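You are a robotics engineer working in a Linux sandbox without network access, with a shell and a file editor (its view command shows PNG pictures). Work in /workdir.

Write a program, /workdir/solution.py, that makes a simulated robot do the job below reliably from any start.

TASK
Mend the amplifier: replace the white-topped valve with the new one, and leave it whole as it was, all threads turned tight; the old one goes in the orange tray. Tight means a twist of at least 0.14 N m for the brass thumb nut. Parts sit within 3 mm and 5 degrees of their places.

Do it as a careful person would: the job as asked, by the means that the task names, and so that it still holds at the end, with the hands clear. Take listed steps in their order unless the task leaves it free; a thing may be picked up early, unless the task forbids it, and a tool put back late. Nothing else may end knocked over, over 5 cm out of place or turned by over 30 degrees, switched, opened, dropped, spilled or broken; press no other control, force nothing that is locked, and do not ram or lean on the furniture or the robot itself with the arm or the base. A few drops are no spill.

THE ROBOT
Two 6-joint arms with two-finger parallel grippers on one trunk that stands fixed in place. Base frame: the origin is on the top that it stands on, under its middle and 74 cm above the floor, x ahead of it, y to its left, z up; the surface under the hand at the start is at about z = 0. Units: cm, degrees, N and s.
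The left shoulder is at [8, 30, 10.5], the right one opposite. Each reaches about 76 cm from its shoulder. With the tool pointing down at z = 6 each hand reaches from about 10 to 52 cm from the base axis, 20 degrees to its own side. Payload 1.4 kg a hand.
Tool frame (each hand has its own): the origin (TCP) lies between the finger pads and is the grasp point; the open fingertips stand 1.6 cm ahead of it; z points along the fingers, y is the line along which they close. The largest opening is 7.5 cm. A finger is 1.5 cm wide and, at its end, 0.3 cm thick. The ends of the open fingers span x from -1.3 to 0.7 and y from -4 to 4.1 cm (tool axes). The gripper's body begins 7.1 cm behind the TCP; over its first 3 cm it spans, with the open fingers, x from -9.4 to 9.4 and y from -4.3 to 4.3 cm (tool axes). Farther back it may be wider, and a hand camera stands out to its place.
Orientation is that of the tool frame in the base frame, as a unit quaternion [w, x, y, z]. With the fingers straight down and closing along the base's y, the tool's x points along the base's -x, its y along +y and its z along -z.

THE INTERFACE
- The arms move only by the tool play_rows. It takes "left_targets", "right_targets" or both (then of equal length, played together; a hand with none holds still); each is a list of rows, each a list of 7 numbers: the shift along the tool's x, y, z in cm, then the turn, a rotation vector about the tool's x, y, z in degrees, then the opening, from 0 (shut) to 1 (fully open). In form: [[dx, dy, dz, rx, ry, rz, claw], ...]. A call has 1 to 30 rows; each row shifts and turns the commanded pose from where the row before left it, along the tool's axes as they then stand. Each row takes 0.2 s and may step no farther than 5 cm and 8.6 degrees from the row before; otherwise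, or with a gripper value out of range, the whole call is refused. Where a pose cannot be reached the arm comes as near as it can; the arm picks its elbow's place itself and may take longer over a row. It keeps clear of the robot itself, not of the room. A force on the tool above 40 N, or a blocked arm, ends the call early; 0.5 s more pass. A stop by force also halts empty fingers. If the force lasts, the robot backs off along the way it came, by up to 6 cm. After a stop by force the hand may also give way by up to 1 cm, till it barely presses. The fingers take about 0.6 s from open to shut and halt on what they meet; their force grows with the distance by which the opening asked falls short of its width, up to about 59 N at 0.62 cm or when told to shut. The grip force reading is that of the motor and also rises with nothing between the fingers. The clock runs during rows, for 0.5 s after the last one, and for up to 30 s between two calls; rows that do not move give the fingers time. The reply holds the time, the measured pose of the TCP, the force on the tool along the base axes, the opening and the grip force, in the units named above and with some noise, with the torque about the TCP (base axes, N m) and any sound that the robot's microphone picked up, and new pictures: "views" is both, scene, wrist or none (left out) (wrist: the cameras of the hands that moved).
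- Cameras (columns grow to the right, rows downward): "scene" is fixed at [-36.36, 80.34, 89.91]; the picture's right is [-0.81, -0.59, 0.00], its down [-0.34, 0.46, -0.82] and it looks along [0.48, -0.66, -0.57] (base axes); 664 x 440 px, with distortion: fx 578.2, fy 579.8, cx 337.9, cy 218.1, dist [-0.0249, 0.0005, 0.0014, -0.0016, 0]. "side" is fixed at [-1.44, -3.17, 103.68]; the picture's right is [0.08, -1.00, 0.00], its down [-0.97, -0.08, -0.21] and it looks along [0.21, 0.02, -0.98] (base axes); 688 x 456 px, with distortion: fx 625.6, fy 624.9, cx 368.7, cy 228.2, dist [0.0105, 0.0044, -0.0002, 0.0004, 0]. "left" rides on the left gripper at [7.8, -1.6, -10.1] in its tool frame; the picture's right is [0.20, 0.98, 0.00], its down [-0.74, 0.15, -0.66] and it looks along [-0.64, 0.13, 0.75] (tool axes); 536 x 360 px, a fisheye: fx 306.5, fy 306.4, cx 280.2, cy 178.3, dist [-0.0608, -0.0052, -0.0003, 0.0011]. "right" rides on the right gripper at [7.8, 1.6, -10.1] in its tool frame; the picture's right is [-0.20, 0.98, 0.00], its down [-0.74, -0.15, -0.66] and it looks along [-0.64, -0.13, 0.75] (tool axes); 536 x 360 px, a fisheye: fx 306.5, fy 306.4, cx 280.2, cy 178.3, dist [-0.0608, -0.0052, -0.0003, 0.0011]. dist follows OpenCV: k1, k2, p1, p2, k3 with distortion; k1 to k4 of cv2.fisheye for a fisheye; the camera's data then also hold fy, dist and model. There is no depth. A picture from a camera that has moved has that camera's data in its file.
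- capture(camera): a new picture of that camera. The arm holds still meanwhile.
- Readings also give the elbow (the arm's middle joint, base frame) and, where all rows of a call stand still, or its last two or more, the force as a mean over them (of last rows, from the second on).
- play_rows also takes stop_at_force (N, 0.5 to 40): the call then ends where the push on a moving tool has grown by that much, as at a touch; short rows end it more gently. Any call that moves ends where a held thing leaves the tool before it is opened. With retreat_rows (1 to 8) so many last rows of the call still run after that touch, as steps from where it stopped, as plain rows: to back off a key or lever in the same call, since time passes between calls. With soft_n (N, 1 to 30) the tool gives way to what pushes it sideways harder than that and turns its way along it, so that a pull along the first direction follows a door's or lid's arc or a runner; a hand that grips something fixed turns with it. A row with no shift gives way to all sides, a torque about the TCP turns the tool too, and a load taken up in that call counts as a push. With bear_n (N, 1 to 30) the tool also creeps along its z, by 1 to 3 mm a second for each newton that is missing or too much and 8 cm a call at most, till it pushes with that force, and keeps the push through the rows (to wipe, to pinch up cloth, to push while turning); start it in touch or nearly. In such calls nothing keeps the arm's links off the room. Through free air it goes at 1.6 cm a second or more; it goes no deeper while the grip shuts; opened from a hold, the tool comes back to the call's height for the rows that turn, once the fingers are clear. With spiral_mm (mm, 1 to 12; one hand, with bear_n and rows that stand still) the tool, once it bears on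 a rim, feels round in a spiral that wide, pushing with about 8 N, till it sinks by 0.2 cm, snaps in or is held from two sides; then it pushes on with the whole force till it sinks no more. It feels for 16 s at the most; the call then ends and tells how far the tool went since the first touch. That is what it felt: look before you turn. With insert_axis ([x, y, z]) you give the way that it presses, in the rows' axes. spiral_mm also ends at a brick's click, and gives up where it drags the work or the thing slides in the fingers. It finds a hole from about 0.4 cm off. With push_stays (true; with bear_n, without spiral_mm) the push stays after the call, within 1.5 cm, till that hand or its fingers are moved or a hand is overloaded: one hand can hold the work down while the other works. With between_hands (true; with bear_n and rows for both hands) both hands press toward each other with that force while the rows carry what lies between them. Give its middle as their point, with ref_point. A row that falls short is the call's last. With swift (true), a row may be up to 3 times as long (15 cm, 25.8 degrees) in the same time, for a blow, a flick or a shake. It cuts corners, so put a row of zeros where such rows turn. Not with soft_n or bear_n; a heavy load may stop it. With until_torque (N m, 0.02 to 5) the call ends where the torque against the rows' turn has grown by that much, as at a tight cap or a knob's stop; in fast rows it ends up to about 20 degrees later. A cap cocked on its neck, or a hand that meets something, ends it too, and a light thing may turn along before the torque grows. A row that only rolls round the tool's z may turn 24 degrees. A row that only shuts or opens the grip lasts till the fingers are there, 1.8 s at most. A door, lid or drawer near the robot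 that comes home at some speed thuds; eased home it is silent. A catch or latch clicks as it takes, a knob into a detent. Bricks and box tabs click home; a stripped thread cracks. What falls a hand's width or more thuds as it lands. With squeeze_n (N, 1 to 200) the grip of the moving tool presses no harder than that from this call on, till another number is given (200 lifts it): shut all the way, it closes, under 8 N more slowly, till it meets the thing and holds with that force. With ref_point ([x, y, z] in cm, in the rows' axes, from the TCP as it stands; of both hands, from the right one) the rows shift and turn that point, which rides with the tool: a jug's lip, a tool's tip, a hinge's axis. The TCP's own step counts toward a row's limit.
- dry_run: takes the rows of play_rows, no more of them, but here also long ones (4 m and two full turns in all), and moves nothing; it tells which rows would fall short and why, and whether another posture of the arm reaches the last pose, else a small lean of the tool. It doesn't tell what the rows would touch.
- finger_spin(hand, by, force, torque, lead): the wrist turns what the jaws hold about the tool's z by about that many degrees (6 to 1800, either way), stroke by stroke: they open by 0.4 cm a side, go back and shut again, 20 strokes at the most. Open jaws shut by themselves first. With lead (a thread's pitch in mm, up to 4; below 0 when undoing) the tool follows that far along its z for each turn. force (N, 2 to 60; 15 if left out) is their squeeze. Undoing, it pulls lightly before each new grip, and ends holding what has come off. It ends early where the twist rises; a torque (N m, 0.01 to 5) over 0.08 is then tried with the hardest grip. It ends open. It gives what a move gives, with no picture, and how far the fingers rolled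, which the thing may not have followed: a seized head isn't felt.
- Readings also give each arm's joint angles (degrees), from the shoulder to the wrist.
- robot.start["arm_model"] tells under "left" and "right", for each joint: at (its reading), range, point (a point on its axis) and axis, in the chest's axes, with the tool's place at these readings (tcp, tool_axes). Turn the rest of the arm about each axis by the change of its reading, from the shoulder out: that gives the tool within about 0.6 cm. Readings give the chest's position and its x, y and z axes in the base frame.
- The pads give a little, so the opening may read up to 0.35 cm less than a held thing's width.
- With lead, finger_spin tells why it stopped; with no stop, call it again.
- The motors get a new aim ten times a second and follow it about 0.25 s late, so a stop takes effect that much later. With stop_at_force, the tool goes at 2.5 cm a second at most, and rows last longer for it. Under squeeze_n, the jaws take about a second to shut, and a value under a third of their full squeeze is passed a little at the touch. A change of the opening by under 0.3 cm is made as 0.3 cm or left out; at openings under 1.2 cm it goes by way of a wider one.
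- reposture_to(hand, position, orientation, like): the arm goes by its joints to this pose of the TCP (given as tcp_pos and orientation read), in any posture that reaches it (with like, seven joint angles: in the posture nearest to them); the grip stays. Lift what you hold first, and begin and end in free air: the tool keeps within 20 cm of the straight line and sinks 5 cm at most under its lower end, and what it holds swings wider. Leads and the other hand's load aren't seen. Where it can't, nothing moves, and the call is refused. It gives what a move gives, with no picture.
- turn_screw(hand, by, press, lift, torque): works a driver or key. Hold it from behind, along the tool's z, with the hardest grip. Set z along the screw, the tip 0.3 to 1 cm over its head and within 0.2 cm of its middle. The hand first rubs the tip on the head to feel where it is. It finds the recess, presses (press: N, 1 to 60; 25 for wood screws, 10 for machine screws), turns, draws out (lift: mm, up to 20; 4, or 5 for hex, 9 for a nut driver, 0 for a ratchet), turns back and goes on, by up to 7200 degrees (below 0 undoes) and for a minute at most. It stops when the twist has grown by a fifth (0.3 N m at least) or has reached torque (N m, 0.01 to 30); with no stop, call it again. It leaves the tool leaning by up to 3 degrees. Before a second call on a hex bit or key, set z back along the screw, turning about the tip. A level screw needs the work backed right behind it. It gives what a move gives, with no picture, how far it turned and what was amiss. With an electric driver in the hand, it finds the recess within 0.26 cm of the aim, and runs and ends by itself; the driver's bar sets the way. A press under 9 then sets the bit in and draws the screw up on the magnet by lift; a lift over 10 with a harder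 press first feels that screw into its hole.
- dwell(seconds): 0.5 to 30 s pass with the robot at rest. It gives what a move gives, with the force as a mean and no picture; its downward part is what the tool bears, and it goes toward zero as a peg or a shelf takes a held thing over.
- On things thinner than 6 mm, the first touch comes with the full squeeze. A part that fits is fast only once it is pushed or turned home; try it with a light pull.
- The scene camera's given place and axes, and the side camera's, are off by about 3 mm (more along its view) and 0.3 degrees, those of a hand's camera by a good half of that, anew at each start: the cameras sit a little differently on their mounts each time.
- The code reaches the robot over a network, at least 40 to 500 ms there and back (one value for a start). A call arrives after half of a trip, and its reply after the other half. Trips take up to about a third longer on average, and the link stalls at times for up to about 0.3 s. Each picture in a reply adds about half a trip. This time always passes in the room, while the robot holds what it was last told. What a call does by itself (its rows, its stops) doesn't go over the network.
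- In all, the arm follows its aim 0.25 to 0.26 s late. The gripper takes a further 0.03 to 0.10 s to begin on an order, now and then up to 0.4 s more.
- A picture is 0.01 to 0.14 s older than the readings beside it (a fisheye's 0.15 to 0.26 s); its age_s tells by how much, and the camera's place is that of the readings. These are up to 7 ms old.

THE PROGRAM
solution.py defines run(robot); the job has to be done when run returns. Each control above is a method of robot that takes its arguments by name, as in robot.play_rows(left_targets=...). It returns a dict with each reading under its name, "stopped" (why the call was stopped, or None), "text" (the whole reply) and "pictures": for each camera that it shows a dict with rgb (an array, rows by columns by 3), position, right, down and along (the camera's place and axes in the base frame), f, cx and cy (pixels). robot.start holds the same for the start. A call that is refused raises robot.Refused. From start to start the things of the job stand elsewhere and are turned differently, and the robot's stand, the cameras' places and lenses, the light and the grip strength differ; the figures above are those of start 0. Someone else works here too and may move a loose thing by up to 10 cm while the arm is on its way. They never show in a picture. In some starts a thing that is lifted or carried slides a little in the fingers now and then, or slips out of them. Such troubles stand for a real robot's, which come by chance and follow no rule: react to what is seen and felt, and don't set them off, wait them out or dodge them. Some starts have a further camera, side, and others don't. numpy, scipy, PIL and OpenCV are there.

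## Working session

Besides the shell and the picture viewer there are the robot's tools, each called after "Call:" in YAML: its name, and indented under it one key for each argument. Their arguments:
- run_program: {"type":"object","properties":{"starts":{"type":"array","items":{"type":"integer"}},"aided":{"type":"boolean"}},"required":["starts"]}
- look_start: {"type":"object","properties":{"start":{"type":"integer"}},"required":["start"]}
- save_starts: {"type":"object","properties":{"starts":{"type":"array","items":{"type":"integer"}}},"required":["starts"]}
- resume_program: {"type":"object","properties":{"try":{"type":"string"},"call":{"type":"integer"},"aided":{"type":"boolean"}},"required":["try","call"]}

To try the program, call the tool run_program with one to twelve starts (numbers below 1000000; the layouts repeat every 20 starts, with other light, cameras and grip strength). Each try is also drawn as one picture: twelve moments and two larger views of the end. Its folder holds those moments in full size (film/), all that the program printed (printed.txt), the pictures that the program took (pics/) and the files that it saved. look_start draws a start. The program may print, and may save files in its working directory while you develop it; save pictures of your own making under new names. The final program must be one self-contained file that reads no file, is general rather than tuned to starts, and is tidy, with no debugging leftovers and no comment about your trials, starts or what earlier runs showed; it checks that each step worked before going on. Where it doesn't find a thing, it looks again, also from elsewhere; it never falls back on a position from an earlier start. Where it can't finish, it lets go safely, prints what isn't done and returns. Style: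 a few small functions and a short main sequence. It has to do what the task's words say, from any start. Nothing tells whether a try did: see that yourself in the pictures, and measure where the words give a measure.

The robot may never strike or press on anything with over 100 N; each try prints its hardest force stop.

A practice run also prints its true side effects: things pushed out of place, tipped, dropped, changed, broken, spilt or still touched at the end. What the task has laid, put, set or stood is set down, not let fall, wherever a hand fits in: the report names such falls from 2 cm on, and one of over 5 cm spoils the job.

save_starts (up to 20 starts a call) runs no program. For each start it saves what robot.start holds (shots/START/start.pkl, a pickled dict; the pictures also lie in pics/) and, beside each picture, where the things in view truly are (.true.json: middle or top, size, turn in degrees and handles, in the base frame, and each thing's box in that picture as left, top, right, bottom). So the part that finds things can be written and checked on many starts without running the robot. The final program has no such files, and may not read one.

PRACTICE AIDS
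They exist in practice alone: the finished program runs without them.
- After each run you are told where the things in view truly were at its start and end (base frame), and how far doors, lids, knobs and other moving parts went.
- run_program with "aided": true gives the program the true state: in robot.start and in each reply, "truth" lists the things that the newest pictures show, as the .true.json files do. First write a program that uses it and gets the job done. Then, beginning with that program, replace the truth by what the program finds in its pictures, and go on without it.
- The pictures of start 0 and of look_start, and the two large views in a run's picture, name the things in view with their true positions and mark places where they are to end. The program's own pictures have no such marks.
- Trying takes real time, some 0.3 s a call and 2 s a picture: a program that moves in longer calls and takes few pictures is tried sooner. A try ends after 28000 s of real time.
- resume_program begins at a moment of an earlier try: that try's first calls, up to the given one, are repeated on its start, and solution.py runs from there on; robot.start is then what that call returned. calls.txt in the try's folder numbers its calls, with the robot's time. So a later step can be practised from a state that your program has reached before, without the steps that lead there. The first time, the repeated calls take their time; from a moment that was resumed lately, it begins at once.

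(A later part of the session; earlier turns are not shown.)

```bash
cd /workdir; cat src/a_geom.py src/d_kin.py src/e_arm.py
```

```text
"""Replace the white-topped valve of the amplifier.

Every thing has a model of convex solids. Its outline is fitted to the pictures by a Kalman filter that also
learns how far the arms and the cameras are from their readings. Units: cm, degrees, N.
"""
import contextlib
import copy
import functools
import itertools

import cv2
import numpy as np
from scipy import ndimage
from scipy.spatial import ConvexHull
from scipy.spatial.transform import Rotation

UP = np.array([0.0, 0.0, 1.0])


class Failed(Exception):
    """A step did not work."""


# ---------------------------------------------------------------- geometry

def pose(p=(0, 0, 0), r=(0, 0, 0)):
    """A 4 x 4 pose from a position and a rotation vector or matrix."""
    T = np.eye(4)
    T[:3, :3] = r if np.ndim(r) == 2 else cv2.Rodrigues(np.radians(np.asarray(r, float)))[0]
    T[:3, 3] = p
    return T


def random_poses(rng, count, low=0, high=0):
    """Poses turned any way, with positions between two corners."""
    T = np.tile(np.eye(4), (count, 1, 1))
    T[:, :3, :3], T[:, :3, 3] = Rotation.random(count, rng).as_matrix(), rng.uniform(low, high, (count, 3))
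    return T


def inv(T):
    return np.linalg.inv(T)


def norm(v):
    return np.linalg.norm(v, axis=-1)


def unit(v):
    return np.asarray(v, float) / (norm(v)[..., None] + 1e-12)


def rotvec(T):
    return Rotation.from_matrix(T[..., :3, :3]).as_rotvec(degrees=True)


def apply(T, points):
    """Points moved by a pose, or by each of many poses."""
    return np.asarray(points, float) @ np.swapaxes(T[..., :3, :3], -1, -2) + (T[:3, 3] if T.ndim == 2 else T[..., None, :3, 3])


def raised(T, height):
    return pose(UP * height) @ T


def turned(angle):
    return pose(r=UP * angle)


heading = lambda v: np.degrees(np.arctan2(v[1], v[0]))  # DEV
lean = lambda T: np.degrees(np.arccos(np.clip(T[2, 2], -1, 1)))  # DEV
def angle_about(axis, a, b):
    return np.degrees(np.arctan2(np.cross(a, b) @ axis, np.sum(a * b, -1) - (a @ axis) * (b @ axis)))


def between(A, B, step=0.5, turn=3.0):
    """Poses on the straight way from A (left out) to B."""
    shift, spin = B[:3, 3] - A[:3, 3], rotvec(inv(A) @ B)
    n = int(np.ceil(max(1, norm(shift) / step, norm(spin) / turn)))
    return np.array([pose(shift * k / n) @ A @ pose(r=spin * k / n) for k in range(1, n + 1)])


# ---------------------------------------------------------------- the arms

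JOINTS = [0, 1, 3, 4, 5, 6]


class Chain:
    """Kinematics of an arm; all methods take many postures or poses at once."""

    def __init__(self, start, side):
        model = start["arm_model"][side]
        chest = pose(start["chest position"], np.transpose(start["chest axes"]))
        self.at = np.array(model["at"])[JOINTS]
        self.low, self.high = np.array(model["range"])[JOINTS].T
        self.points = apply(chest, np.array(model["point"])[JOINTS])
        self.axes = unit(np.array(model["axis"])[JOINTS] @ chest[:3, :3].T)
        self.home = chest @ pose(model["tcp"], Rotation.from_matrix(np.transpose(model["tool_axes"])).as_matrix())
        self.twists = np.zeros((6, 4, 4))
        self.twists[:, :3, :3] = np.cross(np.eye(3), self.axes[:, None])
        self.twists[:, :3, 3] = np.cross(self.points, self.axes)
        self.wrist = self.points[5] + self.axes[5] * ((self.points[4] - self.points[5]) @ self.axes[5])

    def turn(self, joint, angle):
        a, twist = np.radians(angle)[..., None, None], self.twists[joint]
        return np.eye(4) + np.sin(a) * twist + (1 - np.cos(a)) * (twist @ twist)

    def links(self, q):
        """The displacement of each link from the posture of the model."""
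        turns = self.turn(slice(None), q - self.at)
        return list(itertools.accumulate(np.moveaxis(turns, -3, 0), np.matmul))

    def tool(self, q):
        return self.links(q)[5] @ self.home

    def solve(self, T):
        """Joint angles for tool poses, whatever the joints' ranges; nan where the arm is too short."""
        p, (swing, pitch, _, _, yaw, roll) = self.points, self.axes
        G = T @ inv(self.home)
        d0 = angle_about(swing, self.wrist - p[0], (G @ [*self.wrist, 1])[..., :3] - p[0])
        G = self.turn(0, -d0) @ G
        pointing, rest = G[..., :3, :3] @ roll, angle_about(yaw, pitch, roll)
        d4 = np.sign(rest) * np.degrees(np.arccos(np.clip(pointing @ pitch, -1, 1))) - rest
        total = angle_about(pitch, self.turn(4, d4)[..., :3, :3] @ roll, pointing)
        hand = self.turn(3, total) @ self.turn(4, d4)
        d5 = angle_about(roll, yaw, (inv(hand) @ G)[..., :3, :3] @ yaw)
        reach = (G @ inv(hand @ self.turn(5, d5)) @ [*p[3], 1])[..., :3] - p[1]
        upper, fore = p[2] - p[1], p[3] - p[2]
        cosine = (norm(reach) ** 2 - upper @ upper - fore @ fore) / (2 * norm(upper) * norm(fore))
        d2 = np.degrees(np.arccos(np.where(np.abs(cosine) < 1, cosine, np.nan))) - angle_about(pitch, upper, fore)
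        d1 = angle_about(pitch, upper + self.turn(2, d2)[..., :3, :3] @ fore, reach)
        return self.at + np.stack([d0, d1, d2, total - d1 - d2, d4, d5], -1)

    def room(self, q):
        """Degrees left to the nearest end of a joint."""
        return np.nan_to_num(np.minimum(q - self.low, self.high - q).min(-1), nan=-99)

    def balls(self, q):
        """Balls that fill the arm from its foot to its wrist; the first seven are the foot and the upper arm."""
        p, links = self.points, self.links(q)
        across = unit(np.cross(p[3] - p[2], self.axes[1]))
        spots = [(0, p[0] - UP * 2, 5.5)] + [(1, p[1] + (p[2] - p[1]) * t, 5 - t * (t < 1)) for t in np.linspace(0, 1, 6)]
        spots += [(2, p[2] + (p[3] - p[2]) * t + across * 6 * (1 - t), 4) for t in np.linspace(0, 1, 6)]
        spots += [(3, self.wrist + unit(p[4] - self.wrist) * 6, 4)]
        centres = np.stack([(links[k] @ [*point, 1])[..., :3] for k, point, _ in spots], -2)
        return centres, np.array([radius for _, _, radius in spots])


OPEN = 7.5
FRICTION = np.array([0.3, 0.45, 0.5, 0.45, 0.5, 0.3])
STIFFNESS = np.array([1.45, 1.45, 1.45, 0.155, 0.155, 0.14])
PLAY = np.full(6, 0.15)
REST = np.array([15.0, -20.0, 75.0, 75.0, 90.0, 0.0])
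MAST = np.array([(0, 0, 2, 5.4), (0, 0, 7.5, 4.8)] + [(0.5 - 0.36 * h, 0, 7.3 + h, 3.2) for h in range(4, 50, 3)])
PLINTH = np.array([(4, y, -5, 7.5) for y in range(-24, 25, 4)])


def tool_pose(reading, side):
    return pose(reading[side + "_tcp_pos"], Rotation.from_quat(np.roll(reading[side + "_orientation"], -1)).as_matrix())


def camera_pose(picture):
    axes = np.transpose([picture["right"], picture["down"], picture["along"]])
    return pose(picture["position"], Rotation.from_matrix(axes).as_matrix())


def gaps(a, a_radii, b, b_radii):
    """The least gap between two sets of balls."""
    squares = np.sum(a * a, -1)[..., None] + np.sum(b * b, -1)[..., None, :] - 2 * a @ np.swapaxes(b, -1, -2)
    return (np.sqrt(np.abs(squares)) - a_radii[:, None] - b_radii).min((-1, -2))


class Arm:
    """An arm with its hand and camera. Poses are true ones; joint angles are as the motors read them."""

    def __init__(self, world, side):
        start, belief = world.robot.start, world.belief
        self.world, self.side, self.chain = world, side, Chain(start, side)
        self.offset, self.play = belief.add(np.array([1.2, 1.2, 1.2, 2, 2, 2])), belief.add(PLAY)
        self.foot, self.camera, self.hand = (Thing(name, [], belief) for name in ("foot", side, "hand"))
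        self.foot.put(pose(self.chain.points[0]), [0.7, 0.7, 0.5, 0.4, 0.4, 0.1])
        self.camera.put(inv(tool_pose(start, side)) @ camera_pose(start["pictures"][side]), np.full(6, 0.18), self)
        self.hand.put(np.eye(4), parent=self)
        self.command, self.bias, self.opening = tool_pose(start, side), np.zeros(6), OPEN
        self.aim = self.joints = self.chain.solve(self.command)
        self.held, self.adrift = None, False
        self.update()

    def read(self, name):
        return np.asarray(self.world.reading[f"{self.side}_{name}"], float)

    def update(self):
        """Take in a new reading; what was known of the joints' play fades as they move."""
        before, self.joints = self.joints, self.chain.solve(tool_pose(self.world.reading, self.side))
        self.world.belief.forget(self.play, PLAY, 0.95 * np.exp(-np.abs(self.joints - before).max() / 40))
        self.world.belief.loosen(self.offset, 0.004 * np.sqrt(np.abs(self.joints - before)))
        self.hand.solids = hand_solids(round(float(self.read("gripper_width")), 1))

    def check_hold(self):
        if self.held and self.read("gripper_width") < self.held.width - 0.8:
            thing, self.held, self.adrift = self.held, None, True
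            thing.move_to(None, FLAT)
            raise Failed(f"the {thing.name} slipped out of the fingers")

    def blocks(self):
        return [*self.offset, *self.play, *self.foot.block]

    def pose(self, x=None):
        return self.tool(x=x)

    def tool(self, q=None, x=None):
        x = self.world.belief.mean if x is None else x
        q = self.joints if q is None else q
        return self.foot.pose(x) @ inv(self.foot.local) @ self.chain.tool(q + x[self.offset] + x[self.play])

    def solve(self, T):
        x = self.world.belief.mean
        return self.chain.solve(self.foot.local @ inv(self.foot.pose()) @ T) - x[self.offset] - x[self.play]

    def bulk(self, width=None):
        return hand_balls(self.read("gripper_width") if width is None else width, self.camera.local[1, 3])

    def limbs(self, q=None):
        return np.column_stack(self.chain.balls(self.joints if q is None else q))

    def filled(self, q=None):
        """Balls that fill this arm and its hand; the fingers come first."""
        return np.vstack([np.c_[apply(self.tool(q), self.bulk()[:, :3]), self.bulk()[:, 3] + 0.6], self.limbs(q)])

    def clearance(self, q, balls, ignore, other, table=1):
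        """For each posture the least gap from the hand (these balls) and the arm to the room and the robot."""
        hand, radii = apply(self.tool(q), balls[:, :3]), balls[:, 3]
        limbs, sizes = self.chain.balls(q)
        moving, fixed = (np.concatenate([hand, limbs[:, 9:]], 1), np.r_[radii, sizes[9:]]), np.vstack([MAST, PLINTH, other])
        return np.minimum.reduce([(self.world.distance(moving[0], ignore) - moving[1]).min(1),
                                  (self.world.distance(limbs[:, 2:9], ignore, clutter=False) - sizes[2:9] - 0.5).min(1),
                                  (moving[0][..., 2] - moving[1]).min(1) * table,
                                  gaps(hand, radii, limbs[:, :7], sizes[:7]), gaps(*moving, fixed[:, :3], fixed[:, 3])])

    def margin(self, T, width=None, ignore=(), other=None):
        """For tool poses: the clearance, negative out of reach. The other arm is at rest, or else fills the given balls."""
        other = self.world.other(self).filled(REST) if other is None else other
        q = self.solve(np.reshape(T, (-1, 4, 4)))
        margin = np.minimum(self.chain.room(q) - 1.5, 30) / 2
        reached = np.flatnonzero(margin > 0)
        for some in (reached[k:k + 1000] for k in range(0, len(reached), 1000)):
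            margin[some] = np.minimum(margin[some] + 0.2, self.clearance(q[some], self.bulk(width), ignore, other, table=4))
        return margin.reshape(np.shape(T)[:-2])

    def route(self, goal, wanted):
        """Postures that lead to the goal, keeping the wanted clearance away from the ends (RRT-connect)."""
        start, rng = self.joints, np.random.default_rng(0)
        ends, balls, load = np.array([start, goal]), self.bulk(max(self.opening, self.read("gripper_width"))), self.held
        if load:
            balls = np.vstack([balls, np.c_[apply(load.relative(), load.balls[:, :3]), load.balls[:, 3]]])
        clearance = functools.partial(self.clearance, balls=balls, ignore=[load], other=self.world.other(self).filled())
        slack = clearance(ends) - 0.1

        def free(a, b):
            q = np.linspace(a, b, int(np.abs(b - a).max() / 1.5) + 2)
            needed = np.minimum(wanted, (slack + 0.03 * wanted * np.abs(q[:, None] - ends).max(-1)).min(1))
            return all((clearance(q[k::4]) >= needed[k::4]).all() for k in range(min(4, len(q))))

        def upwards(path):
            new = self.solve(raised(self.tool(path[-1]), 2.5))
            rises = len(path) < 6 and self.chain.room(new) > 0 and norm(new - path[-1]) < 25 and free(path[-1], new)
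            return [path] + (upwards(path + [new]) if rises else [])

        trees = [upwards([start]), upwards([goal])]
        for k in range(1200):
            tree, other = trees[k % 2], trees[1 - k % 2]
            path = tree[rng.integers(len(tree))]
            if k:
                step = rng.normal(size=6) * [12, 8, 8, 10, 12, 20] + (REST - path[-1]) * [0, 0.4, 0.6, 0.3, 0.3, 0]
                new = np.clip(path[-1] + step * rng.uniform(0.1, 1.3), self.chain.low + 2, self.chain.high - 2)
                if abs(new[4] - 90) > 70 or not free(path[-1], new):
                    continue
                path = path + [new]
                tree.append(path)
            back = min(other, key=lambda p: norm(p[-1] - path[-1]) * rng.uniform(1, 1.5))
            if free(path[-1], back[-1]):
                path = (path + back[::-1])[::1 - 2 * (k % 2)]
                short = [0]
                while short[-1] < len(path) - 1:
                    i = short[-1]
                    short.append(next(j for j in range(len(path) - 1, i, -1) if j == i + 1 or free(path[i], path[j])))
                return [path[i] for i in short]
        return None

    def run_rows(self, postures, **options):
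        """Send postures as rows, ahead of each joint by its friction. Returns False if the robot ended them early."""
        self.regain_command()
        last, commands = self.joints, []
        ahead = self.chain.solve(self.command) - self.bias - last
        for q in postures:
            ahead = np.clip(ahead + 4 * (q - last), -FRICTION, FRICTION)
            commands.append(q + self.bias + ahead)
            self.aim = last = q
        poses = self.chain.tool(np.clip(commands, self.chain.low, self.chain.high))
        poses = np.vstack([between(a, b, 4.9, 25 if "swift" in options else 8.55) for a, b in zip([self.command, *poses], poses)])
        for first in range(0, len(poses), 30):
            part = poses[first:first + 30]
            steps = inv(np.array([self.command, *part[:-1]])) @ part
            rows = np.c_[steps[:, :3, 3], rotvec(steps), np.full(len(steps), self.opening / OPEN)]
            reply = self.world.call("play_rows", **{self.side + "_targets": rows.tolist()}, **options)
            self.command = part[-1]
            if reply["stopped"] or "out of reach" in reply["text"]:
                self.aim, self.adrift = self.joints, True
                return False
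        return True

    def regain_command(self):
        """After a stop the robot's commanded pose is unknown: set it to the measured one."""
        if self.adrift:
            self.command = tool_pose(self.world.reading, self.side)
            with contextlib.suppress(self.world.robot.Refused):
                self.world.call("reposture_to", hand=self.side, position=self.read("tcp_pos").tolist(),
                                orientation=self.read("orientation").tolist(), like=self.read("joint angles").tolist())
                self.adrift = False

    def travel(self, goal):
        """Go to a posture on a way that is clear of everything."""
        if np.abs(goal - self.joints).max() < 1:
            return
        path = self.route(goal, 2.0) or self.route(goal, 0.8) or self.route(goal, 0.4)
        if path is None:
            raise Failed(f"no free way for the {self.side} arm")
        dense = np.vstack([np.linspace(a, b, 60) for a, b in zip(path, path[1:])])
        steps = inv(self.tool(dense[:-1])) @ self.tool(dense[1:])
        cost = np.r_[0, np.cumsum(np.maximum(norm(steps[:, :3, 3]) / 2.5, norm(rotvec(steps)) / 8) + 1e-6)]
        n = int(cost[-1]) + 3
        pace = np.cumsum(np.minimum(np.minimum(np.arange(n) + 1, n - np.arange(n)) / 3, 1))
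        rows = np.transpose([np.interp(pace / pace[-1] * cost[-1], cost, joint) for joint in dense.T])
        if not self.run_rows([*rows, goal]):
            raise Failed(f"the {self.side} arm was stopped on its way")

    def retreat(self):
        """Draw the hand out of a tight spot by the freest short way, then go to rest."""
        if np.abs(self.joints - REST).max() > 2:
            T, self.adrift = self.tool(), True
            ways = np.array([between(T, pose(way * 2.5) @ T @ pose(r=(0, -tilt, 0)), 0.51, 9)
                             for way in (UP, -T[:3, 2], T[:3, 0], -T[:3, 0]) for tilt in (0, 10, 20)])
            margins = np.minimum(self.margin(ways, ignore=[self.held], other=self.world.other(self).filled()), 2)
            self.run_rows(self.solve(ways[np.argmax(margins.sum(1) - 0.2 * np.arange(len(ways)))]))
            self.travel(REST)

    def slide(self, T, step=0.6, **options):
        """Move the tool straight to a pose."""
        postures = self.solve(between(self.tool(), T, step, 4))
        if self.chain.room(postures).min() < -2:
            raise Failed(f"the {self.side} arm does not reach")
        return self.run_rows(postures, **options)

    def settle(self, T, point=(0, 0, 1), within=0.08, tries=6):
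        """Bring a point of the tool exactly to where it lies at a nearby pose, learning the joints' sag."""
        for _ in range(tries):
            if not self.slide(T):
                raise Failed(f"the {self.side} arm was stopped")
            miss = apply(self.tool(), point) - apply(T, point)
            if norm(miss * [1, 1, 0.6]) < within:
                break
            self.bias = np.clip(self.bias + 0.5 * (self.aim - self.joints), -1.2, 1.2)
        if norm(miss) > 0.7:
            self.bias *= 0
            raise Failed(f"the {self.side} arm is held up")

    def levers(self, q, point):
        """How far (m) a point of the tool moves along the base axes for a radian of each joint."""
        q = q[..., None, :]
        return ((self.tool(q + np.eye(6) * 0.01) - self.tool(q)) @ [*point, 1])[..., :3] / np.radians(1)

    def side_force(self, T):
        """For tool poses: the sideways force that the soft joints add to each newton of a pull straight up."""
        levers = self.levers(np.nan_to_num(self.solve(T)), PAD)
        force = np.linalg.pinv(np.swapaxes(levers, -1, -2) / STIFFNESS @ levers)[..., 2]
        return norm(force[..., :2]) / force[..., 2]

    def press(self, T, point, force):
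        """Aim at a pose and bear upwards with this force (N) at a point of the tool, allowing for the soft joints."""
        q = self.solve(T)
        return self.run_rows(np.linspace(self.aim, q + force * self.levers(q, point)[:, 2] / STIFFNESS, 4)[1:])

    def jaws(self, opening, squeeze=200):
        self.opening = opening
        if self.world.call("play_rows", **{self.side + "_targets": [[0] * 6 + [opening / OPEN]]}, squeeze_n=squeeze)["stopped"]:
            self.adrift = True
        return float(self.read("gripper_width"))
```

```bash
cd /workdir; cat src/g_world.py src/h_find.py
```

```text
# ---------------------------------------------------------------- the room

PAD = np.array([-0.2, 0.0, 1.0])
AROUND = np.arange(0, 360, 15)
NUT_GRIP = np.array([0.0, 0.0, 0.95])
FLAT = np.array([1.0, 1.0, 0.0, 0.0, 0.0, 8.0])
ASKEW = np.array([1.0, 1.0, 1.0, 8.0, 8.0, 8.0])
IN_SOCKET = np.array([0.0, 0.0, 0.0, 0.2, 0.2, 0.0])
IN_FINGERS = np.array([0.025, 0.01, 0.06, 0.3, 1.0, 0.7])


def grips_at(point, yaws, tilts):
    """Tool poses from above with the pads at a point, the camera towards each yaw and lowered by each tilt."""
    return np.array([pose(point, UP * yaw) @ upside_down(0) @ pose(r=(0, -tilt, 0)) @ pose(-PAD)
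                     for tilt in tilts for yaw in yaws])


def upside_down(height):
    return pose(UP * height, (180, 0, 0))


def lying(radius, middle):
    """The pose of a round thing on its side."""
    return pose(UP * radius, (0, 90, 0)) @ pose(UP * -middle)


class World:
    """The robot, its last reading and what is known of the things around it.

    A thing has `rests`, the poses in which it can lie on the table. One that is handled also has a `seat` on the amplifier,
    the `ends` at which it is fitted, `grips`, its `width` between the fingers, their `squeeze`, the `lift` that frees it
    and `balls` that fill it.
    """

    def __init__(self, robot):
        self.robot, self.reading, self.belief = robot, dict(robot.start), Belief()
        self.things, self.rng = [], np.random.default_rng(0)
        self.amplifier = self.add("amplifier", amplifier_solids(), rests=[turned(a) @ pose((0, -3.2, 0)) for a in (0, -25, 25, 180)])
        self.tray = self.add("tray", tray_solids(), rests=[turned(angle) for angle in (0, 60, 120)])
        self.holder = self.add("valve holder", holder_solids(), rests=[pose()], round=True)
        along = np.vstack([grips_at((x, 0, abs(tilt) / 100 - 0.7), (0, 180), [tilt]) for x in (0, -6, 6) for tilt in range(-30, 31, 5)])
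        self.guard = self.add("guard", guard_solids(), rests=[pose(UP * GUARD_DEPTH), upside_down(0)], seat=pose(UP * GUARD_Z),
                              width=5.2, squeeze=50, lift=3.3, ends=[(x, 0, 0) for x in STUDS],
                              grips=np.vstack([along, upside_down(-GUARD_DEPTH) @ along]),
                              balls=np.array([(x, y, -0.7, 0.7) for x in np.linspace(-10.5, 10.5, 15) for y in (-2, 2)]))
        nut = dict(rests=[pose(), upside_down(NUT_HEIGHT)] + [turned(a) @ lying(1.03, 0.8) for a in AROUND[::3]],
                   width=2.1, squeeze=25, lift=1.9, ends=[UP * 0], round=True,
                   grips=np.vstack([grips_at(UP * z, AROUND, range(-180, 180, 9)) for z in (0.35, 0.95, 1.15)]),
                   balls=np.array([(0, 0, 0.75, 1.1)]))
        self.nuts = [self.add("thumb nut", nut_solids(), seat=pose((x, 0, GUARD_Z)), **nut) for x in STUDS]
        across = [grips_at(UP * z, AROUND, sign * np.arange(60, 140, 15)) @ pose(UP * depth)
                  for z in (2.2, 3, 5.2, 7.3) for sign in (-1, 1) for depth in (0, 0.3)]
        valve = dict(rests=[turned(a) @ lying(1.47, 5.2) for a in (0, 180)], width=2.9, squeeze=25, lift=3.6, ends=[UP * 0], keyed=True,
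                     grips=np.vstack([grips_at(UP * 7.3, AROUND, range(4, 47, 6)), *across]),
                     balls=np.array([(0, 0, 0.9, 1)] + [(0, 0, z, 1.5) for z in (2.4, 3.8, 5.2, 6.7, 8.1)]))
        self.valves = [self.add("valve", valve_solids("glass"), seat=pose((x, 0, SEAT_Z), UP * -90), **valve) for x in SOCKETS]
        self.new, self.old = self.add("new valve", valve_solids("getter"), **valve), None
        self.arms = [Arm(self, "left"), Arm(self, "right")]
        self.hands = [arm.hand for arm in self.arms]
        self.cameras = [Thing(name, [], self.belief) for name in ("scene", "side") if name in robot.start["pictures"]]
        for camera in self.cameras:
            camera.put(camera_pose(robot.start["pictures"][camera.name]), [0.3, 0.3, 0.6, 0.33, 0.33, 0.33])
        self.heights = np.full(GRID[::2, ::2, 0].shape, TALLEST)
        self.clutter = np.full((1, 1, 1), 50.0)

    def add(self, name, solids, **traits):
        self.things.append(Thing(name, solids, self.belief, **traits))
        return self.things[-1]

    def call(self, control, **arguments):
        reply = getattr(self.robot, control)(**arguments)
        self.reading.update(reply)
        for arm in self.arms:
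            arm.update()
        self.trace(control, arguments, reply)  # DEV
        for arm in self.arms:
            arm.check_hold()
        return reply

    def other(self, arm):
        return self.arms[arm is self.arms[0]]

    def placed(self):
        lost = [thing for thing in self.things if thing.local is None]
        return [thing for thing in self.things if thing not in lost and thing.parent not in lost]

    def scene(self):
        return self.placed() + self.hands

    def assembly(self):
        return [thing for thing in self.placed() if self.amplifier in (thing, thing.parent)]

    def view(self, camera, picture=None):
        picture = picture or self.call("capture", camera=camera.name)["pictures"][camera.name]
        balls = [arm.limbs() if camera is arm.camera else arm.filled()[20:] for arm in self.arms]
        return View(picture, camera, np.vstack([MAST, *balls]) * [1, 1, 1, 0.9])

    def needed(self, thing):
        """The share of its outline that a thing has to show: less if the fingers feel it, more for the guard's rows of like holes."""
        return 0.25 if thing.parent in self.arms else 0.72 if thing is self.guard and not thing.parent else 0.42

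    def match(self, view, things):
        """Fit things to a view. Returns those that it shows, with the share of outline found; others change nothing."""
        things, saved = list(dict.fromkeys(things)), self.belief.save()
        while things:
            shares, lengths = np.transpose(fit(view, things, self.scene(), self.belief))
            self.note(view, things, shares, lengths)  # DEV
            surplus = shares + (lengths < 10) - [self.needed(thing) for thing in things]
            if surplus.min() > 0:
                view.eye = view.camera.pose()
                return {thing: share for thing, share, length in zip(things, shares, lengths) if length >= 10}
            self.belief.restore(saved)
            things.pop(surplus.argmin())
        return {}

    def doubt(self, thing, much):
        """Allow for a thing having slid in the fingers or on the table, or leaning in its socket."""
        if thing.keyed and thing.parent is self.amplifier:
            thing.loosen(IN_SOCKET * much)
        if thing.parent in self.arms:
            thing.loosen(IN_FINGERS * much, thing.parent.tool() @ pose(PAD))
        else:
            (thing.parent or thing).loosen(FLAT * 0.04 * much, pose(thing.middle()))

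    def confirm(self, arm, thing):
        """Look at a thing again, together with the amplifier. Returns all that was seen."""
        view, trials = self.view(arm.camera), []
        for loose in {self.amplifier, self.guard} & set(self.assembly()):
            loose.loosen(FLAT * 0.015)
        saved = self.belief.save()
        for much in (0.3, 9):
            self.belief.restore(saved)
            self.doubt(thing, much)
            seen = self.match(view, self.assembly() + [thing])
            trials.append((seen.get(thing, 0) - 0.015 * much, seen, self.belief.save()))
            if trials[0][0] > 0.85:
                break
        _, seen, saved = max(trials, key=lambda trial: trial[0])
        self.belief.restore(saved)
        if thing not in seen:
            raise Failed(f"the {thing.name} is not where it was")
        return seen

    def chart(self, views):
        """Map all that is neither bare table nor a known thing as clutter."""
        for view in views:
            self.heights = carve(self.heights, view)
        self.heights[self.distance(GRID[::2, ::2] + UP * 1.5, clutter=False) < 1.5] = 0
        free = np.arange(45) >= ndimage.grey_opening(self.heights, 2)[..., None]
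        self.clutter = ndimage.distance_transform_edt(free) - 0.5

    def avoid(self, points):
        """Map the table under these points as clutter, though no view has shown any there."""
        self.heights = np.maximum(self.heights, 6 * (norm(GRID[::2, ::2, None, :2] - points[:, :2]).min(-1) < 2))
        self.chart([])

    def distance(self, points, ignore=(), clutter=True):
        """How far points are from the things and the clutter."""
        flat = points.reshape(-1, 3)
        least = ndimage.map_coordinates(self.clutter, (flat - GRID[0, 0]).T, order=1, mode="nearest") + 50 * (not clutter)
        for thing in self.placed():
            if thing not in ignore:
                local = apply(inv(thing.pose()), flat)
                close = np.flatnonzero(np.einsum("ij,ij->i", local, local) < (norm(thing.corners()).max() + 7) ** 2)
                for solid in (s for s in thing.solids if s.hard and len(close)):
                    near = close[norm(local[close] - solid.centre) < solid.radius + 7]
                    least[near] = np.minimum(least[near], solid.distance(local[near]))
        return least.reshape(points.shape[:-1])


# ---------------------------------------------------------------- finding things

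SPOTS = np.array([(36, 22, 0), (20, 20, 0), (40, 4, 0), (20, -20, 0), (36, -22, 0), (40, -4, 0), (10, 0, 0),
                  (28, 38, 0), (28, -38, 0), (54, 30, 0), (54, -30, 0)])


def viewpoint(arm, target, distance, direction, count=15000):
    """The best posture for looking at a point from about this distance and direction, and a score for it."""
    world, eyes = arm.world, random_poses(arm.world.rng, count)
    spot, far = unit(world.rng.uniform((-0.17, -0.33, 1), (0.17, -0.17, 1), (count, 3))), world.rng.uniform(1, 1.5, count)
    along = np.einsum("nij,nj->ni", eyes[:, :3, :3], spot)
    eyes[:, :3, 3] = target - along * far[:, None] * distance
    T = eyes @ inv(arm.camera.relative())
    q = np.nan_to_num(arm.solve(T))
    score = 5 * along @ unit(direction) - 2 * far - norm(q - arm.joints) / 600 - 9 * (arm.chain.room(q) < 6)
    k = np.argsort(-score)[:700]
    sight = world.distance(target - along[k, None] * np.arange(7, distance, 2)[:, None], clutter=False).min(1)
    cramped = (arm.margin(T[k], OPEN) < 2.5) | (apply(T[k], arm.bulk(OPEN)[:, :3])[..., 2].min(1) < 8.5)
    score = score[k] + np.minimum(sight, 3) / 2 - 9 * cramped
    return q[k[score.argmax()]], score.max()


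def look_at(world, target, distance, direction=-UP, arms=None):
    """A view of a point with the camera of a free hand, or the nearest to it that can be had."""
    choices = [(*viewpoint(arm, target, distance, direction), arm) for arm in arms or world.arms if not arm.held]
    posture, score, arm = max(choices, key=lambda choice: choice[1])
    P("  viewpoint", arm.side, target, "%.1f" % score)  # DEV
    if score > 0:
        world.other(arm).travel(REST)
        arm.opening = OPEN
        arm.travel(posture)
    return world.view(arm.camera)


def survey(world, spots, fixed=True):
    """Views of the table by the fixed cameras and from above some spots, for finding things in them."""
    views = []
    for view in itertools.chain(map(world.view, world.cameras * fixed), (look_at(world, spot, 32) for spot in spots)):
        world.match(view, world.assembly())
        view.depth = depth_image(view, world.scene())
        views.append(view)
        world.chart([view])
    return views


def size_up(world, point):
    """Look at a point from all round, to learn how much room there is beside it."""
    for yaw in range(0, 360, 60):
        world.chart([look_at(world, point, 32, turned(yaw)[:3, 0] * 0.6 - UP)])


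def try_pose(thing, stills, T, doubt):
    """Fit a thing from a rough pose to views, each with its scene. Returns a score, the pose and the doubt."""
    for much in (1.3, 0.5, 0.3):
        thing.put(T)
        thing.loosen(doubt * much, pose(thing.middle()))
        for view, _ in stills:
            view.camera.put(view.eye, [0.1, 0.1, 0.1, 0.3, 0.3, 0.3])
        shares, lengths = np.transpose([fit(view, [thing], [thing, *scene], thing.belief)[0] for view, scene in stills])
        T = thing.pose()
    sunk = apply(T, thing.corners())[:, 2].min() < -0.7
    taken = any(norm(other.middle() - thing.middle()) < 2 for other in stills[0][1])
    bore = np.mean([bore_score(view, thing) - 0.45 for view, _ in stills]) if thing.name == "thumb nut" else 0
    return shares @ lengths / np.sum(lengths + 10) + 0.25 * bore - 0.06 * doubt[2] - (sunk or taken), T, doubt


def recognise(world, views, thing, poses, askew=False):
    """Put the thing at the best fitting of some rough poses, which it may also be lying askew of.

    The views are taken one by one. Returns whether they bear it out.
    """
    thing.put(poses[0])
    twin, stills, trials = thing.twin(Belief()), [], [(0, T, FLAT) for T in poses]
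    parts = [Thing(part.name, part.solids, twin.belief, local=part.relative(), parent=twin) for part in world.things if part.parent is thing]
    if askew:
        trials += [(0, raised(T, 1) @ pose(r=tilt), ASKEW) for T in poses[:2] for tilt in itertools.product((-20, 0, 20), (-6, 6), [0])]
    thing.local = None
    for view in views:
        stills.append((copy.copy(view), parts + [other.twin(Belief()) for other in world.scene() if thing not in (other, other.parent)]))
        stills[-1][0].camera = view.camera.twin(twin.belief)
        trials = [try_pose(twin, stills, T, doubt) for _, T, doubt in trials]
        score, T, doubt = max(trials, key=lambda trial: trial[0])
        P("recognise", thing.name, np.array([t[0] for t in trials]), T[:3, 3], "lean %.0f" % lean(T))  # DEV
        if score < 0.3:
            return False
        thing.put(T)
    if score < max(0.5, world.needed(thing)):
        return False
    thing.loosen(doubt * (1.5 if parts else 0.3), pose(thing.middle()))
    world.match(view, [thing])
    world.chart([view])
    return True


def identify(world, thing, views, hints=()):
    """Take close looks at the likely places of a thing until it is found. One that was handled may also lie askew or on its seat."""
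    places = [place @ thing.rests for place in (*hints, *candidates(views, thing))]
    directions, handled = [-UP], thing.seat is not None
    if handled:
        places.append(world.amplifier.pose() @ thing.seat @ [pose(), pose(UP * THREAD), *thing.rests])
    if handled or thing.keyed:
        directions = [turned(yaw)[:3, 0] * 0.8 - UP for yaw in world.rng.uniform(0, 360) + np.arange(3) * 120]
    for poses in places:
        close = (look_at(world, apply(poses[0], thing.corners().mean(0)), 19 + norm(np.ptp(thing.corners(), axis=0)) / 2, way) for way in directions)
        looks = [close] if views[-1].camera.parent else [[view] for view in views]
        if any(recognise(world, look, thing, poses, handled and not thing.round) for look in looks):
            return True
    thing.local = None
    return False


def find_roll(world, valve):
    """Find how a lying valve is turned about its axis, from three views of its pins."""
    scores, scene = np.zeros(60), [valve, *world.hands]
    for side in (-0.35, 0, 0.35):
        axis, tips = valve.pose()[:3, 2:].T
        view = look_at(world, tips, 22, 0.6 * axis + side * np.cross(UP, axis) - UP)
        world.doubt(valve, 5)
        if not world.match(view, [valve]):
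            raise Failed(f"the {valve.name} is not where it was")
        local, saved = valve.relative(), world.belief.save()
        for k in range(60):
            valve.put(local @ turned(6 * k))
            world.doubt(valve, 3)
            fit(view, [valve], scene, world.belief)
            scores[k] += roll_score(view, valve, scene)
            world.belief.restore(saved)
        valve.put(local)
        P("roll", sorted(((round(v), 6 * k) for k, v in enumerate(scores) if v >= max(scores[k - 1], scores[k - 59])), reverse=True)[:4], (inv(valve.pose()) @ view.eye)[:3, 3])  # DEV
    if scores.max() < 0:
        raise Failed(f"the pins of the {valve.name} are not to be seen")
    valve.put(local @ turned(6 * scores.argmax()), [0, 0, 0, 0, 0, 4])
    world.doubt(valve, 5)


def locate(world, thing):
    """Look for a thing on the table, first round where it was last."""
    last = pose(SPOTS[6]) if thing.local is None else thing.pose()
    spots = [last[:3, 3] * [1, 1, 0], *sorted(SPOTS, key=lambda spot: norm(spot - last[:3, 3]))]
    thing.local, thing.parent, views = None, None, []
    for part in (spots[:1], spots[1:4], spots[4:]):
        views += survey(world, part, fixed=not views)
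        if identify(world, thing, views, [pose(spots[0])] * thing.round):
            if thing is world.guard and thing.pose()[:3, 0] @ last[:3, 0] < 0:
                thing.put(thing.pose() @ turned(180), FLAT * 0.2)
            return
    raise Failed(f"the {thing.name} is nowhere to be seen")


def still_seated(world, thing):
    """Whether a look from one of two sides shows the thing in its place on the amplifier."""
    ways = world.amplifier.pose()[:3, 1] * [[0.6], [-0.6]] - UP
    world.doubt(thing, 5)
    return any(thing in world.match(look_at(world, thing.middle(), 23, way), world.assembly()) for way in ways)


def white_in_tray(world):
    """Whether a look into the tray shows the white top of the old valve."""
    view = look_at(world, world.tray.middle(), 27)
    world.doubt(world.tray, 10)
    if not world.match(view, [world.tray]):
        raise Failed("the tray is not where it was")
    inside = apply(world.tray.pose(), np.mgrid[-3.5:3.6:0.25, -5.5:5.6:0.25, 2.5:3].reshape(3, -1).T)
    brightness, redness, _, depth = view.probe(np.dstack([view.tones, depth_image(view, world.hands)]), inside)[0].T
    area = np.sum((redness < 0.2) & (brightness > np.median(brightness)) & (depth > 20)) * 0.25 ** 2
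    P("white area", area)  # DEV
    return area > 2.5


def find_amplifier(world):
    """Find the amplifier with the fixed cameras, swinging the arms aside where they hide it, or else with those of the hands."""
    amplifier = world.amplifier
    last = [] if amplifier.local is None else [amplifier.pose()]
    for swing in (0, -30, 25):
        for arm in world.arms:
            arm.travel(REST + np.eye(6)[0] * swing)
        amplifier.local = None
        if identify(world, amplifier, survey(world, []), [T @ inv(amplifier.rests[0]) for T in last]):
            return
    if not last:
        return locate(world, amplifier)
    amplifier.put(*last, FLAT)
    if not still_seated(world, amplifier):
        raise Failed("the amplifier is nowhere to be seen")


def calibrate(world, arm):
    """Learn the errors of an arm from views of the amplifier."""
    inward = -np.sign(arm.chain.points[0, 1])
    views = ((0.5, 0.5 * inward, -1), (0, 0, -1), (-0.4, 0.5 * inward, -1))
    found = [world.match(look_at(world, world.amplifier.middle(), 29, direction, [arm]), world.assembly()) for direction in views]
    if sum(world.amplifier in seen for seen in found) < 2:
        raise Failed(f"the {arm.side} camera does not see the amplifier")


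def look_round(world):
    for part in (world.guard, *world.nuts, *world.valves):
        part.put(part.seat, FLAT * 0.025 * (not part.keyed), world.amplifier)
    find_amplifier(world)
    for arm in world.arms[::-1]:
        calibrate(world, arm)
    views = survey(world, SPOTS[:6])
    identify(world, world.holder, views)
    for thing in (world.new, world.tray):
        if not identify(world, thing, views):
            locate(world, thing)


def wake(world):
    """Learn the cameras' colours and mounts from the first pictures, and draw the hands back and up."""
    for camera in world.cameras + [arm.camera for arm in world.arms]:
        picture = world.robot.start["pictures"][camera.name]
        camera.cast = colour_cast(world.view(camera, picture))
        if camera.parent:
            world.match(world.view(camera, picture), [camera.parent.hand])
        else:
            world.heights = carve(world.heights, world.view(camera, picture))
    for arm in world.arms:
        arm.slide(pose((-8, 0, 2)) @ arm.tool(), 2)
        arm.travel(REST)
```

```bash
cd /workdir; cat src/i_handle.py
```

```text
# ---------------------------------------------------------------- handling things

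GAP = 1.4
SLOPES = (0, 10, 20, 28, 34)


def comfort(margin):
    """A score for clearances: room counts only up to a comfortable amount, and none rules a choice out."""
    return np.where(margin > 0, -2 * np.exp(-np.maximum(margin, 0)), -np.inf)


def best(scores):
    return np.unravel_index(np.argmax(scores), np.shape(scores))


def room_round(world, thing, places):
    """The gap between a thing at these poses and everything else."""
    return (world.distance(apply(places, thing.balls[:, :3]), [thing]) - thing.balls[:, 3]).min(-1)


def rate(arm, thing, T):
    """Scores for tool poses at which a thing is taken or put down from above."""
    margin = arm.margin(raised(T, 0.6 * (thing is arm.held)), thing.width + GAP, [thing])
    fine = margin > 0
    score = comfort(margin)
    score[fine] += comfort(arm.margin(raised(T[fine], thing.lift), thing.width + GAP, [thing])) / 2
    score[fine] -= norm((arm.solve(T[fine]) - REST) / [500, 500, 500, 900, 300, 500])
    return score


def grip_scores(arm, thing, grips):
    """The grips with which this arm could hold the thing now, and their scores."""
    if thing.parent in arm.world.arms:
        grip = inv(thing.relative())
        alike = (norm(rotvec(grips @ inv(grip))) < 25) & (norm((grips - grip)[:, :3, 3]) < 1.8)
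        return grip[None], np.array([0 if thing is arm.held and alike.any() else -np.inf])
    T, off_centre = thing.pose() @ grips, norm(apply(grips, [PAD])[:, 0, :2])
    scores = rate(arm, thing, T) - 3 * abs(T[:, 2, 1]) + off_centre * (2 if thing.keyed else -1)
    if thing.parent:
        scores += -40 * arm.side_force(T) ** 2 if thing.keyed else steep(None, grips)
    else:
        sight = np.linspace((T @ arm.camera.relative())[:, :3, 3], T[:, :3, 3] + T[:, :3, 2], 12)
        scores += 5 * np.minimum(arm.world.distance(sight, [thing], clutter=False).min(0) - 0.5, 0)
    return grips, scores


def plan_direct(arm, thing, goals, grips, liking):
    """(score, arm, grip, goal) for the best way in which one arm brings the thing to one of the goals."""
    grips, scores = grip_scores(arm, thing, grips)
    ranked = np.argsort(-scores)[:max(1, np.isfinite(scores).sum())]
    usable = np.r_[ranked[:30], ranked[30::len(ranked) // 50 + 1]]
    grips = grips[usable]
    scores = scores[usable] + rate(arm, thing, goals[:, None] @ grips) + liking(goals[:, None], grips)
    goal, grip = best(scores)
    return scores[goal, grip], arm, grips[grip], goals[goal]


def plan_handover(giver, thing, goals, grips, liking):
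    """(score, giver, its grip, the thing's pose where the hands meet, the other hand's grip)."""
    world, taker, width = giver.world, giver.world.other(giver), thing.width + GAP
    firsts, first_scores = grip_scores(giver, thing, thing.grips)
    second_scores = (rate(taker, thing, goals[:, None] @ grips) + liking(goals[:, None], grips)).max(0)
    a, b = np.argsort(-first_scores)[:80], np.argsort(-second_scores)[:60]
    mine, theirs = giver.bulk(width), taker.bulk(width)
    apart = gaps(apply(firsts[a, None], mine[:, :3]), mine[:, 3], apply(grips[None, b], theirs[:, :3]), theirs[:, 3])
    pairs = first_scores[a, None] + second_scores[b] + comfort(apart - 1.3)
    meetings = random_poses(world.rng, 4000, (12, -22, 7), (42, 22, 32))
    filled = apply(meetings, thing.balls[:, :3])
    meetings = meetings[(np.minimum(world.distance(filled, [thing]), filled[..., 2]) - thing.balls[:, 3]).min(1) > 3]
    plans = [(-np.inf,)]
    for i, j in zip(*np.unravel_index(np.argsort(-pairs, None)[:min(40, np.isfinite(pairs).sum())], pairs.shape)):
        first, second = meetings @ firsts[a[i]], meetings[:, None] @ [grips[b[j]], raised(grips[b[j]], 4.5)]
        room = np.minimum(giver.chain.room(giver.solve(first)), taker.chain.room(taker.solve(second)).min(1))
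        for k in sorted(np.flatnonzero(room > 6), key=lambda k: first[k, 2, 3] - min(room[k], 14))[:8]:
            margin = min(giver.margin(first[k] @ [pose(), pose(UP * -4)], width, [thing], taker.limbs(taker.solve(second[k, 0]))).min(),
                         taker.margin(second[k], width, [thing], giver.limbs(giver.solve(first[k]))).min())
            plans.append((pairs[i, j] + comfort(margin - 1.5) - first[k, 2, 3] / 50, giver, firsts[a[i]], meetings[k], grips[b[j]]))
    return max(plans, key=lambda plan: plan[0])


def clamp(arm, thing, squeeze):
    """Shut the fingers on a thing and check its width."""
    if abs(arm.jaws(0, squeeze) - thing.width + 0.15) > 0.4:
        arm.jaws(thing.width + GAP)
        raise Failed(f"the fingers missed the {thing.name}")


def reach(arm, thing, grip, way):
    """Put the open fingers round a thing, coming from this far away (a vector) and looking at it twice."""
    arm.opening = thing.width + GAP
    arm.travel(arm.solve(pose(way) @ thing.pose() @ grip))
    arm.world.confirm(arm, thing)
    arm.settle(pose(way) @ thing.pose() @ grip, within=0.3)
    arm.settle(pose(way * 0.1) @ thing.pose() @ grip, within=0.3)
    arm.world.confirm(arm, thing)
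    arm.settle(thing.pose() @ grip, within=0.13)


def take(arm, thing):
    clamp(arm, thing, thing.squeeze)
    thing.move_to(arm, [0.12, 0.12, 0.12, 1.5, 1.5, 2])
    arm.held = thing


def let_go(arm):
    thing, arm.held = arm.held, None
    thing.move_to(None, [0.2, 0.2, 0.2, 3, 3, 3])
    arm.jaws(thing.width + GAP)


def holding(arm, T):
    """The tool pose that brings the held thing to a pose."""
    return T @ inv(arm.held.relative())


def pull_out(arm):
    """Pull the held valve straight up, ever harder, until it is out of its socket."""
    start = arm.tool()
    for height in np.arange(0.8, 7, 0.4):
        arm.run_rows(arm.solve(np.array([raised(start, height - 0.2), raised(start, height)])))
        P("pull %.1f" % height, arm.tool()[:3, 3] - start[:3, 3], rotvec(inv(start) @ arm.tool()), arm.read("force"))  # DEV
        if arm.tool()[2, 3] > start[2, 3] + PIN_LENGTH:
            return


def pick(arm, thing, grip):
    world, plugged = arm.world, thing.keyed and thing.parent
    world.other(arm).travel(REST)
    reach(arm, thing, grip, UP * thing.lift)
    take(arm, thing)
    above = raised(arm.tool(), thing.lift)
    if plugged:
        pull_out(arm)
    arm.slide(above, 0.4)
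    world.confirm(arm, thing)


def hand_over(giver, thing, meeting, grip):
    taker = giver.world.other(giver)
    taker.travel(REST)
    giver.travel(giver.solve(holding(giver, meeting)))
    giver.world.confirm(giver, thing)
    reach(taker, thing, grip, thing.pose()[:3, 2] * 4.5)
    take(taker, thing)
    giver.held = None
    giver.jaws(thing.width + GAP)
    giver.slide(giver.tool() @ pose(UP * -4))
    giver.travel(REST)
    giver.world.confirm(taker, thing)


def nudge(world, thing):
    """Push a thing that lies too close to others to be gripped into the open, with the shut fingers."""
    def gain(yaw):
        place = pose(turned(yaw)[:3, 0] * 2) @ thing.pose()
        return min(room_round(world, thing, place), 4) - norm(place[:3, 3] - (28, 0, 0)) / 10

    tips = np.repeat(random_poses(world.rng, 30000, (-6, 0, 0), (-0.7, 0, 0))[:, None], 4, 1)
    tips[:, 2:, 0, 3], tips[:, ::3, 2, 3] = 1.5, 3
    shoulder = [*thing.middle()[:2], apply(thing.pose(), thing.corners())[:, 2].max() - 0.5]
    paths = pose(shoulder, UP * max(AROUND, key=gain)) @ tips[tips[:, 0, 2, 2] < -0.7] @ pose(UP * -1.5)
    scores = [comfort(arm.margin(paths, 0, [thing]).min(1)) + 5 * np.minimum(arm.margin(paths[:, 1], 0), 0.4) for arm in world.arms]
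    side, k = best(scores)
    P("nudge", thing.name, side, scores[side][k], paths[k, 1:3, :3, 3].ravel(), "tilt %.0f" % (180 - lean(paths[k, 0])))  # DEV
    if np.isfinite(scores[side][k]):
        arm = world.arms[side]
        world.other(arm).travel(REST)
        arm.jaws(0, 25)
        arm.travel(arm.solve(paths[k, 0]))
        for T in paths[k]:
            arm.settle(T, within=0.3, tries=2)


def bring(world, thing, goals, grips, liking, may_turn=True):
    """Get a thing into a hand with one of these grips, so that it can go to one of the goals. Returns arm and goal."""
    for _ in range(6):
        if thing is world.new and not thing.parent:
            find_roll(world, thing)
        score, arm, grip, goal = max((plan_direct(arm, thing, goals, grips, liking) for arm in world.arms), key=lambda plan: plan[0])
        P("direct", thing.name, "%.2f" % score, arm.side, grip[:3, 3], "tilt %.0f" % (180 - lean(grip)), goal[:3, 3], "lean %.0f" % lean(goal))  # DEV
        if np.isfinite(score) and arm.held:
            return arm, goal
        if np.isfinite(score):
            pick(arm, thing, grip)
            continue
        plans = [plan_handover(arm, thing, goals, grips, liking) for arm in world.arms if may_turn and not thing.round]
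        score, *plan = max(plans, key=lambda plan: plan[0], default=[score])
        P("handover", score, plan and (plan[0].side, "tilt %.0f cam %.1f" % (180 - lean(plan[1]), plan[1][2, 0]), plan[2][:3, 3], plan[2][:3, 2], "tilt %.0f yaw %.0f" % (180 - lean(plan[3]), heading(plan[3][:3, 0]))))  # DEV
        if np.isfinite(score) and plan[0].held:
            hand_over(plan[0], thing, *plan[2:])
        elif np.isfinite(score):
            pick(plan[0], thing, plan[1])
        elif may_turn:
            park(world, thing, goals[0, :3, 3])
        else:
            break
    size_up(world, goals[0, :3, 3] if thing.parent in world.arms else thing.middle())
    if not thing.parent and not any(np.isfinite(grip_scores(arm, thing, thing.grips)[1]).any() for arm in world.arms):
        nudge(world, thing)
    raise Failed(f"no way to bring the {thing.name} to its place")


def set_down(arm, place):
    thing = arm.held
    try:
        arm.settle(holding(arm, raised(place, 0.6)), within=0.2, tries=4)
    except Failed:
        arm.world.avoid(apply(place, thing.balls[:, :3]))
        raise
    arm.slide(holding(arm, raised(place, -0.1)), 0.25)
    let_go(arm)
    arm.slide(raised(arm.tool(), thing.lift))


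def carry(arm, place):
    """Carry the held thing to above a pose."""
    arm.world.other(arm).travel(REST)
    arm.travel(arm.solve(holding(arm, raised(place, arm.held.lift))))
    return arm.world.confirm(arm, arm.held)


def laid(thing, T, floor=0.0):
    """A pose moved up or down until the thing just touches a floor."""
    return raised(T, floor - apply(T, thing.corners())[:, 2].min())


def park(world, thing, near):
    """Lay a thing on a free piece of the table near a point, well clear of tall things and if possible the right way up."""
    def liking(places, grips):
        spots, up = places[..., :3, 3], places[..., 2, 2]
        room = np.minimum(room_round(world, thing, places), 7) + np.minimum(world.distance(spots + UP * 24), 19) + np.minimum(spots[..., 0], 25) / 2
        settled = -abs(up) if thing.keyed else up - abs(up) * norm(places[..., :2, 2])
        return room / 5 - norm((spots - near)[..., :2]) / 30 + 7 * settled

    def somewhere(rest):
        tipped = turned(rng.uniform(0, 360)) @ pose(r=(0, -rng.choice(slopes), 0))
        return laid(thing, pose(rng.uniform((12, -40, 0), (45, 40, 0))) @ tipped @ rest @ turned(rng.choice(rolls)))

    rng = world.rng
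    slopes, rolls = ([0], [0]) if thing is world.guard else (SLOPES if thing.keyed else SLOPES[:3], AROUND)
    places = np.array([somewhere(thing.rests[k % 2 * rng.integers(len(thing.rests))]) for k in range(4000)])
    arm, place = bring(world, thing, places[room_round(world, thing, places) > 1.5][:700], thing.grips, liking, may_turn=False)
    carry(arm, place)
    set_down(arm, place)
    if place[2, 2] < 0.999 or not recognise(world, [world.view(arm.camera)], thing, [place]):
        locate(world, thing)


def line_up(arm, seat, within=0.07):
    """Bring the held thing to a pose on the amplifier, as the camera sees both."""
    world, thing = arm.world, arm.held
    for _ in range(4):
        arm.settle(holding(arm, world.amplifier.pose() @ seat), thing.relative()[:3, 3], within * 0.8, 8)
        error = misfit(arm, thing, seat)
        if norm(error[:3, 3] * [1, 1, 0.4]) < within and norm(rotvec(error)) < 1:
            break


def misfit(arm, thing, seat):
    """The pose of a thing, seen anew, in the frame of its seat on the amplifier."""
    if not set(arm.world.confirm(arm, thing)) & set(arm.world.assembly()):
        raise Failed("the amplifier is not where it was")
    error = inv(arm.world.amplifier.pose() @ seat) @ thing.pose()
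    P("   misfit", error[:3, 3], rotvec(error), arm.read("force"))  # DEV
    return error


def lower_onto(arm, seat, rim, enough):
    """Lower the held thing onto its seat until it is below the height `enough`; off its mark it stops at `rim`.

    A thing that will not go in is laid down, so that it is taken afresh.
    """
    world, thing = arm.world, arm.held
    carry(arm, world.amplifier.pose() @ seat)
    for attempt in range(9):
        aside = pose(turned(137.5 * attempt)[:3, 0] * 0.07 * np.sqrt(max(0, attempt - 1)))
        line_up(arm, aside @ raised(seat, rim + 0.3))
        arm.slide(holding(arm, world.amplifier.pose() @ aside @ raised(seat, rim - 0.9)), 0.15)
        height = apply(misfit(arm, thing, seat), thing.ends)[:, 2].max()
        P(" lowered", thing.name, attempt, round(height, 2))  # DEV
        if height < enough:
            return
        if thing.round or height > rim:
            sight = thing.middle() - arm.camera.pose()[:3, 3]
            thing.local = pose(sight @ arm.tool()[:3, :3] / sight[2] * (rim - height) * 0.7) @ thing.local
        arm.slide(raised(arm.tool(), 0.5), 0.25)
    arm.slide(holding(arm, world.amplifier.pose() @ raised(seat, thing.lift)))
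    park(world, thing, thing.middle())
    raise Failed(f"the {thing.name} does not go in")


def leave_seated(arm, seat):
    """Check that the held thing sits in its place on the amplifier, let go of it and see that it stays."""
    thing = arm.held
    if apply(misfit(arm, thing, seat), thing.ends)[:, 2].max() > 0.3:
        raise Failed(f"the {thing.name} does not sit in its place")
    let_go(arm)
    thing.put(seat, FLAT * 0.1, arm.world.amplifier)
    arm.slide(raised(arm.tool(), thing.lift))
    if norm(apply(misfit(arm, thing, seat), thing.ends) - thing.ends).max() > 0.25:
        raise Failed(f"the {thing.name} did not stay in its place")


def steep(goals, grips):
    """A liking for grips with the wrist right above the thing, so that pulling and pushing do not bend it."""
    off = norm(grips[:, 2, :3] - unit([-0.22, 0, -1]))
    return np.where(off < 0.33, -20 * off ** 2, -np.inf)
```

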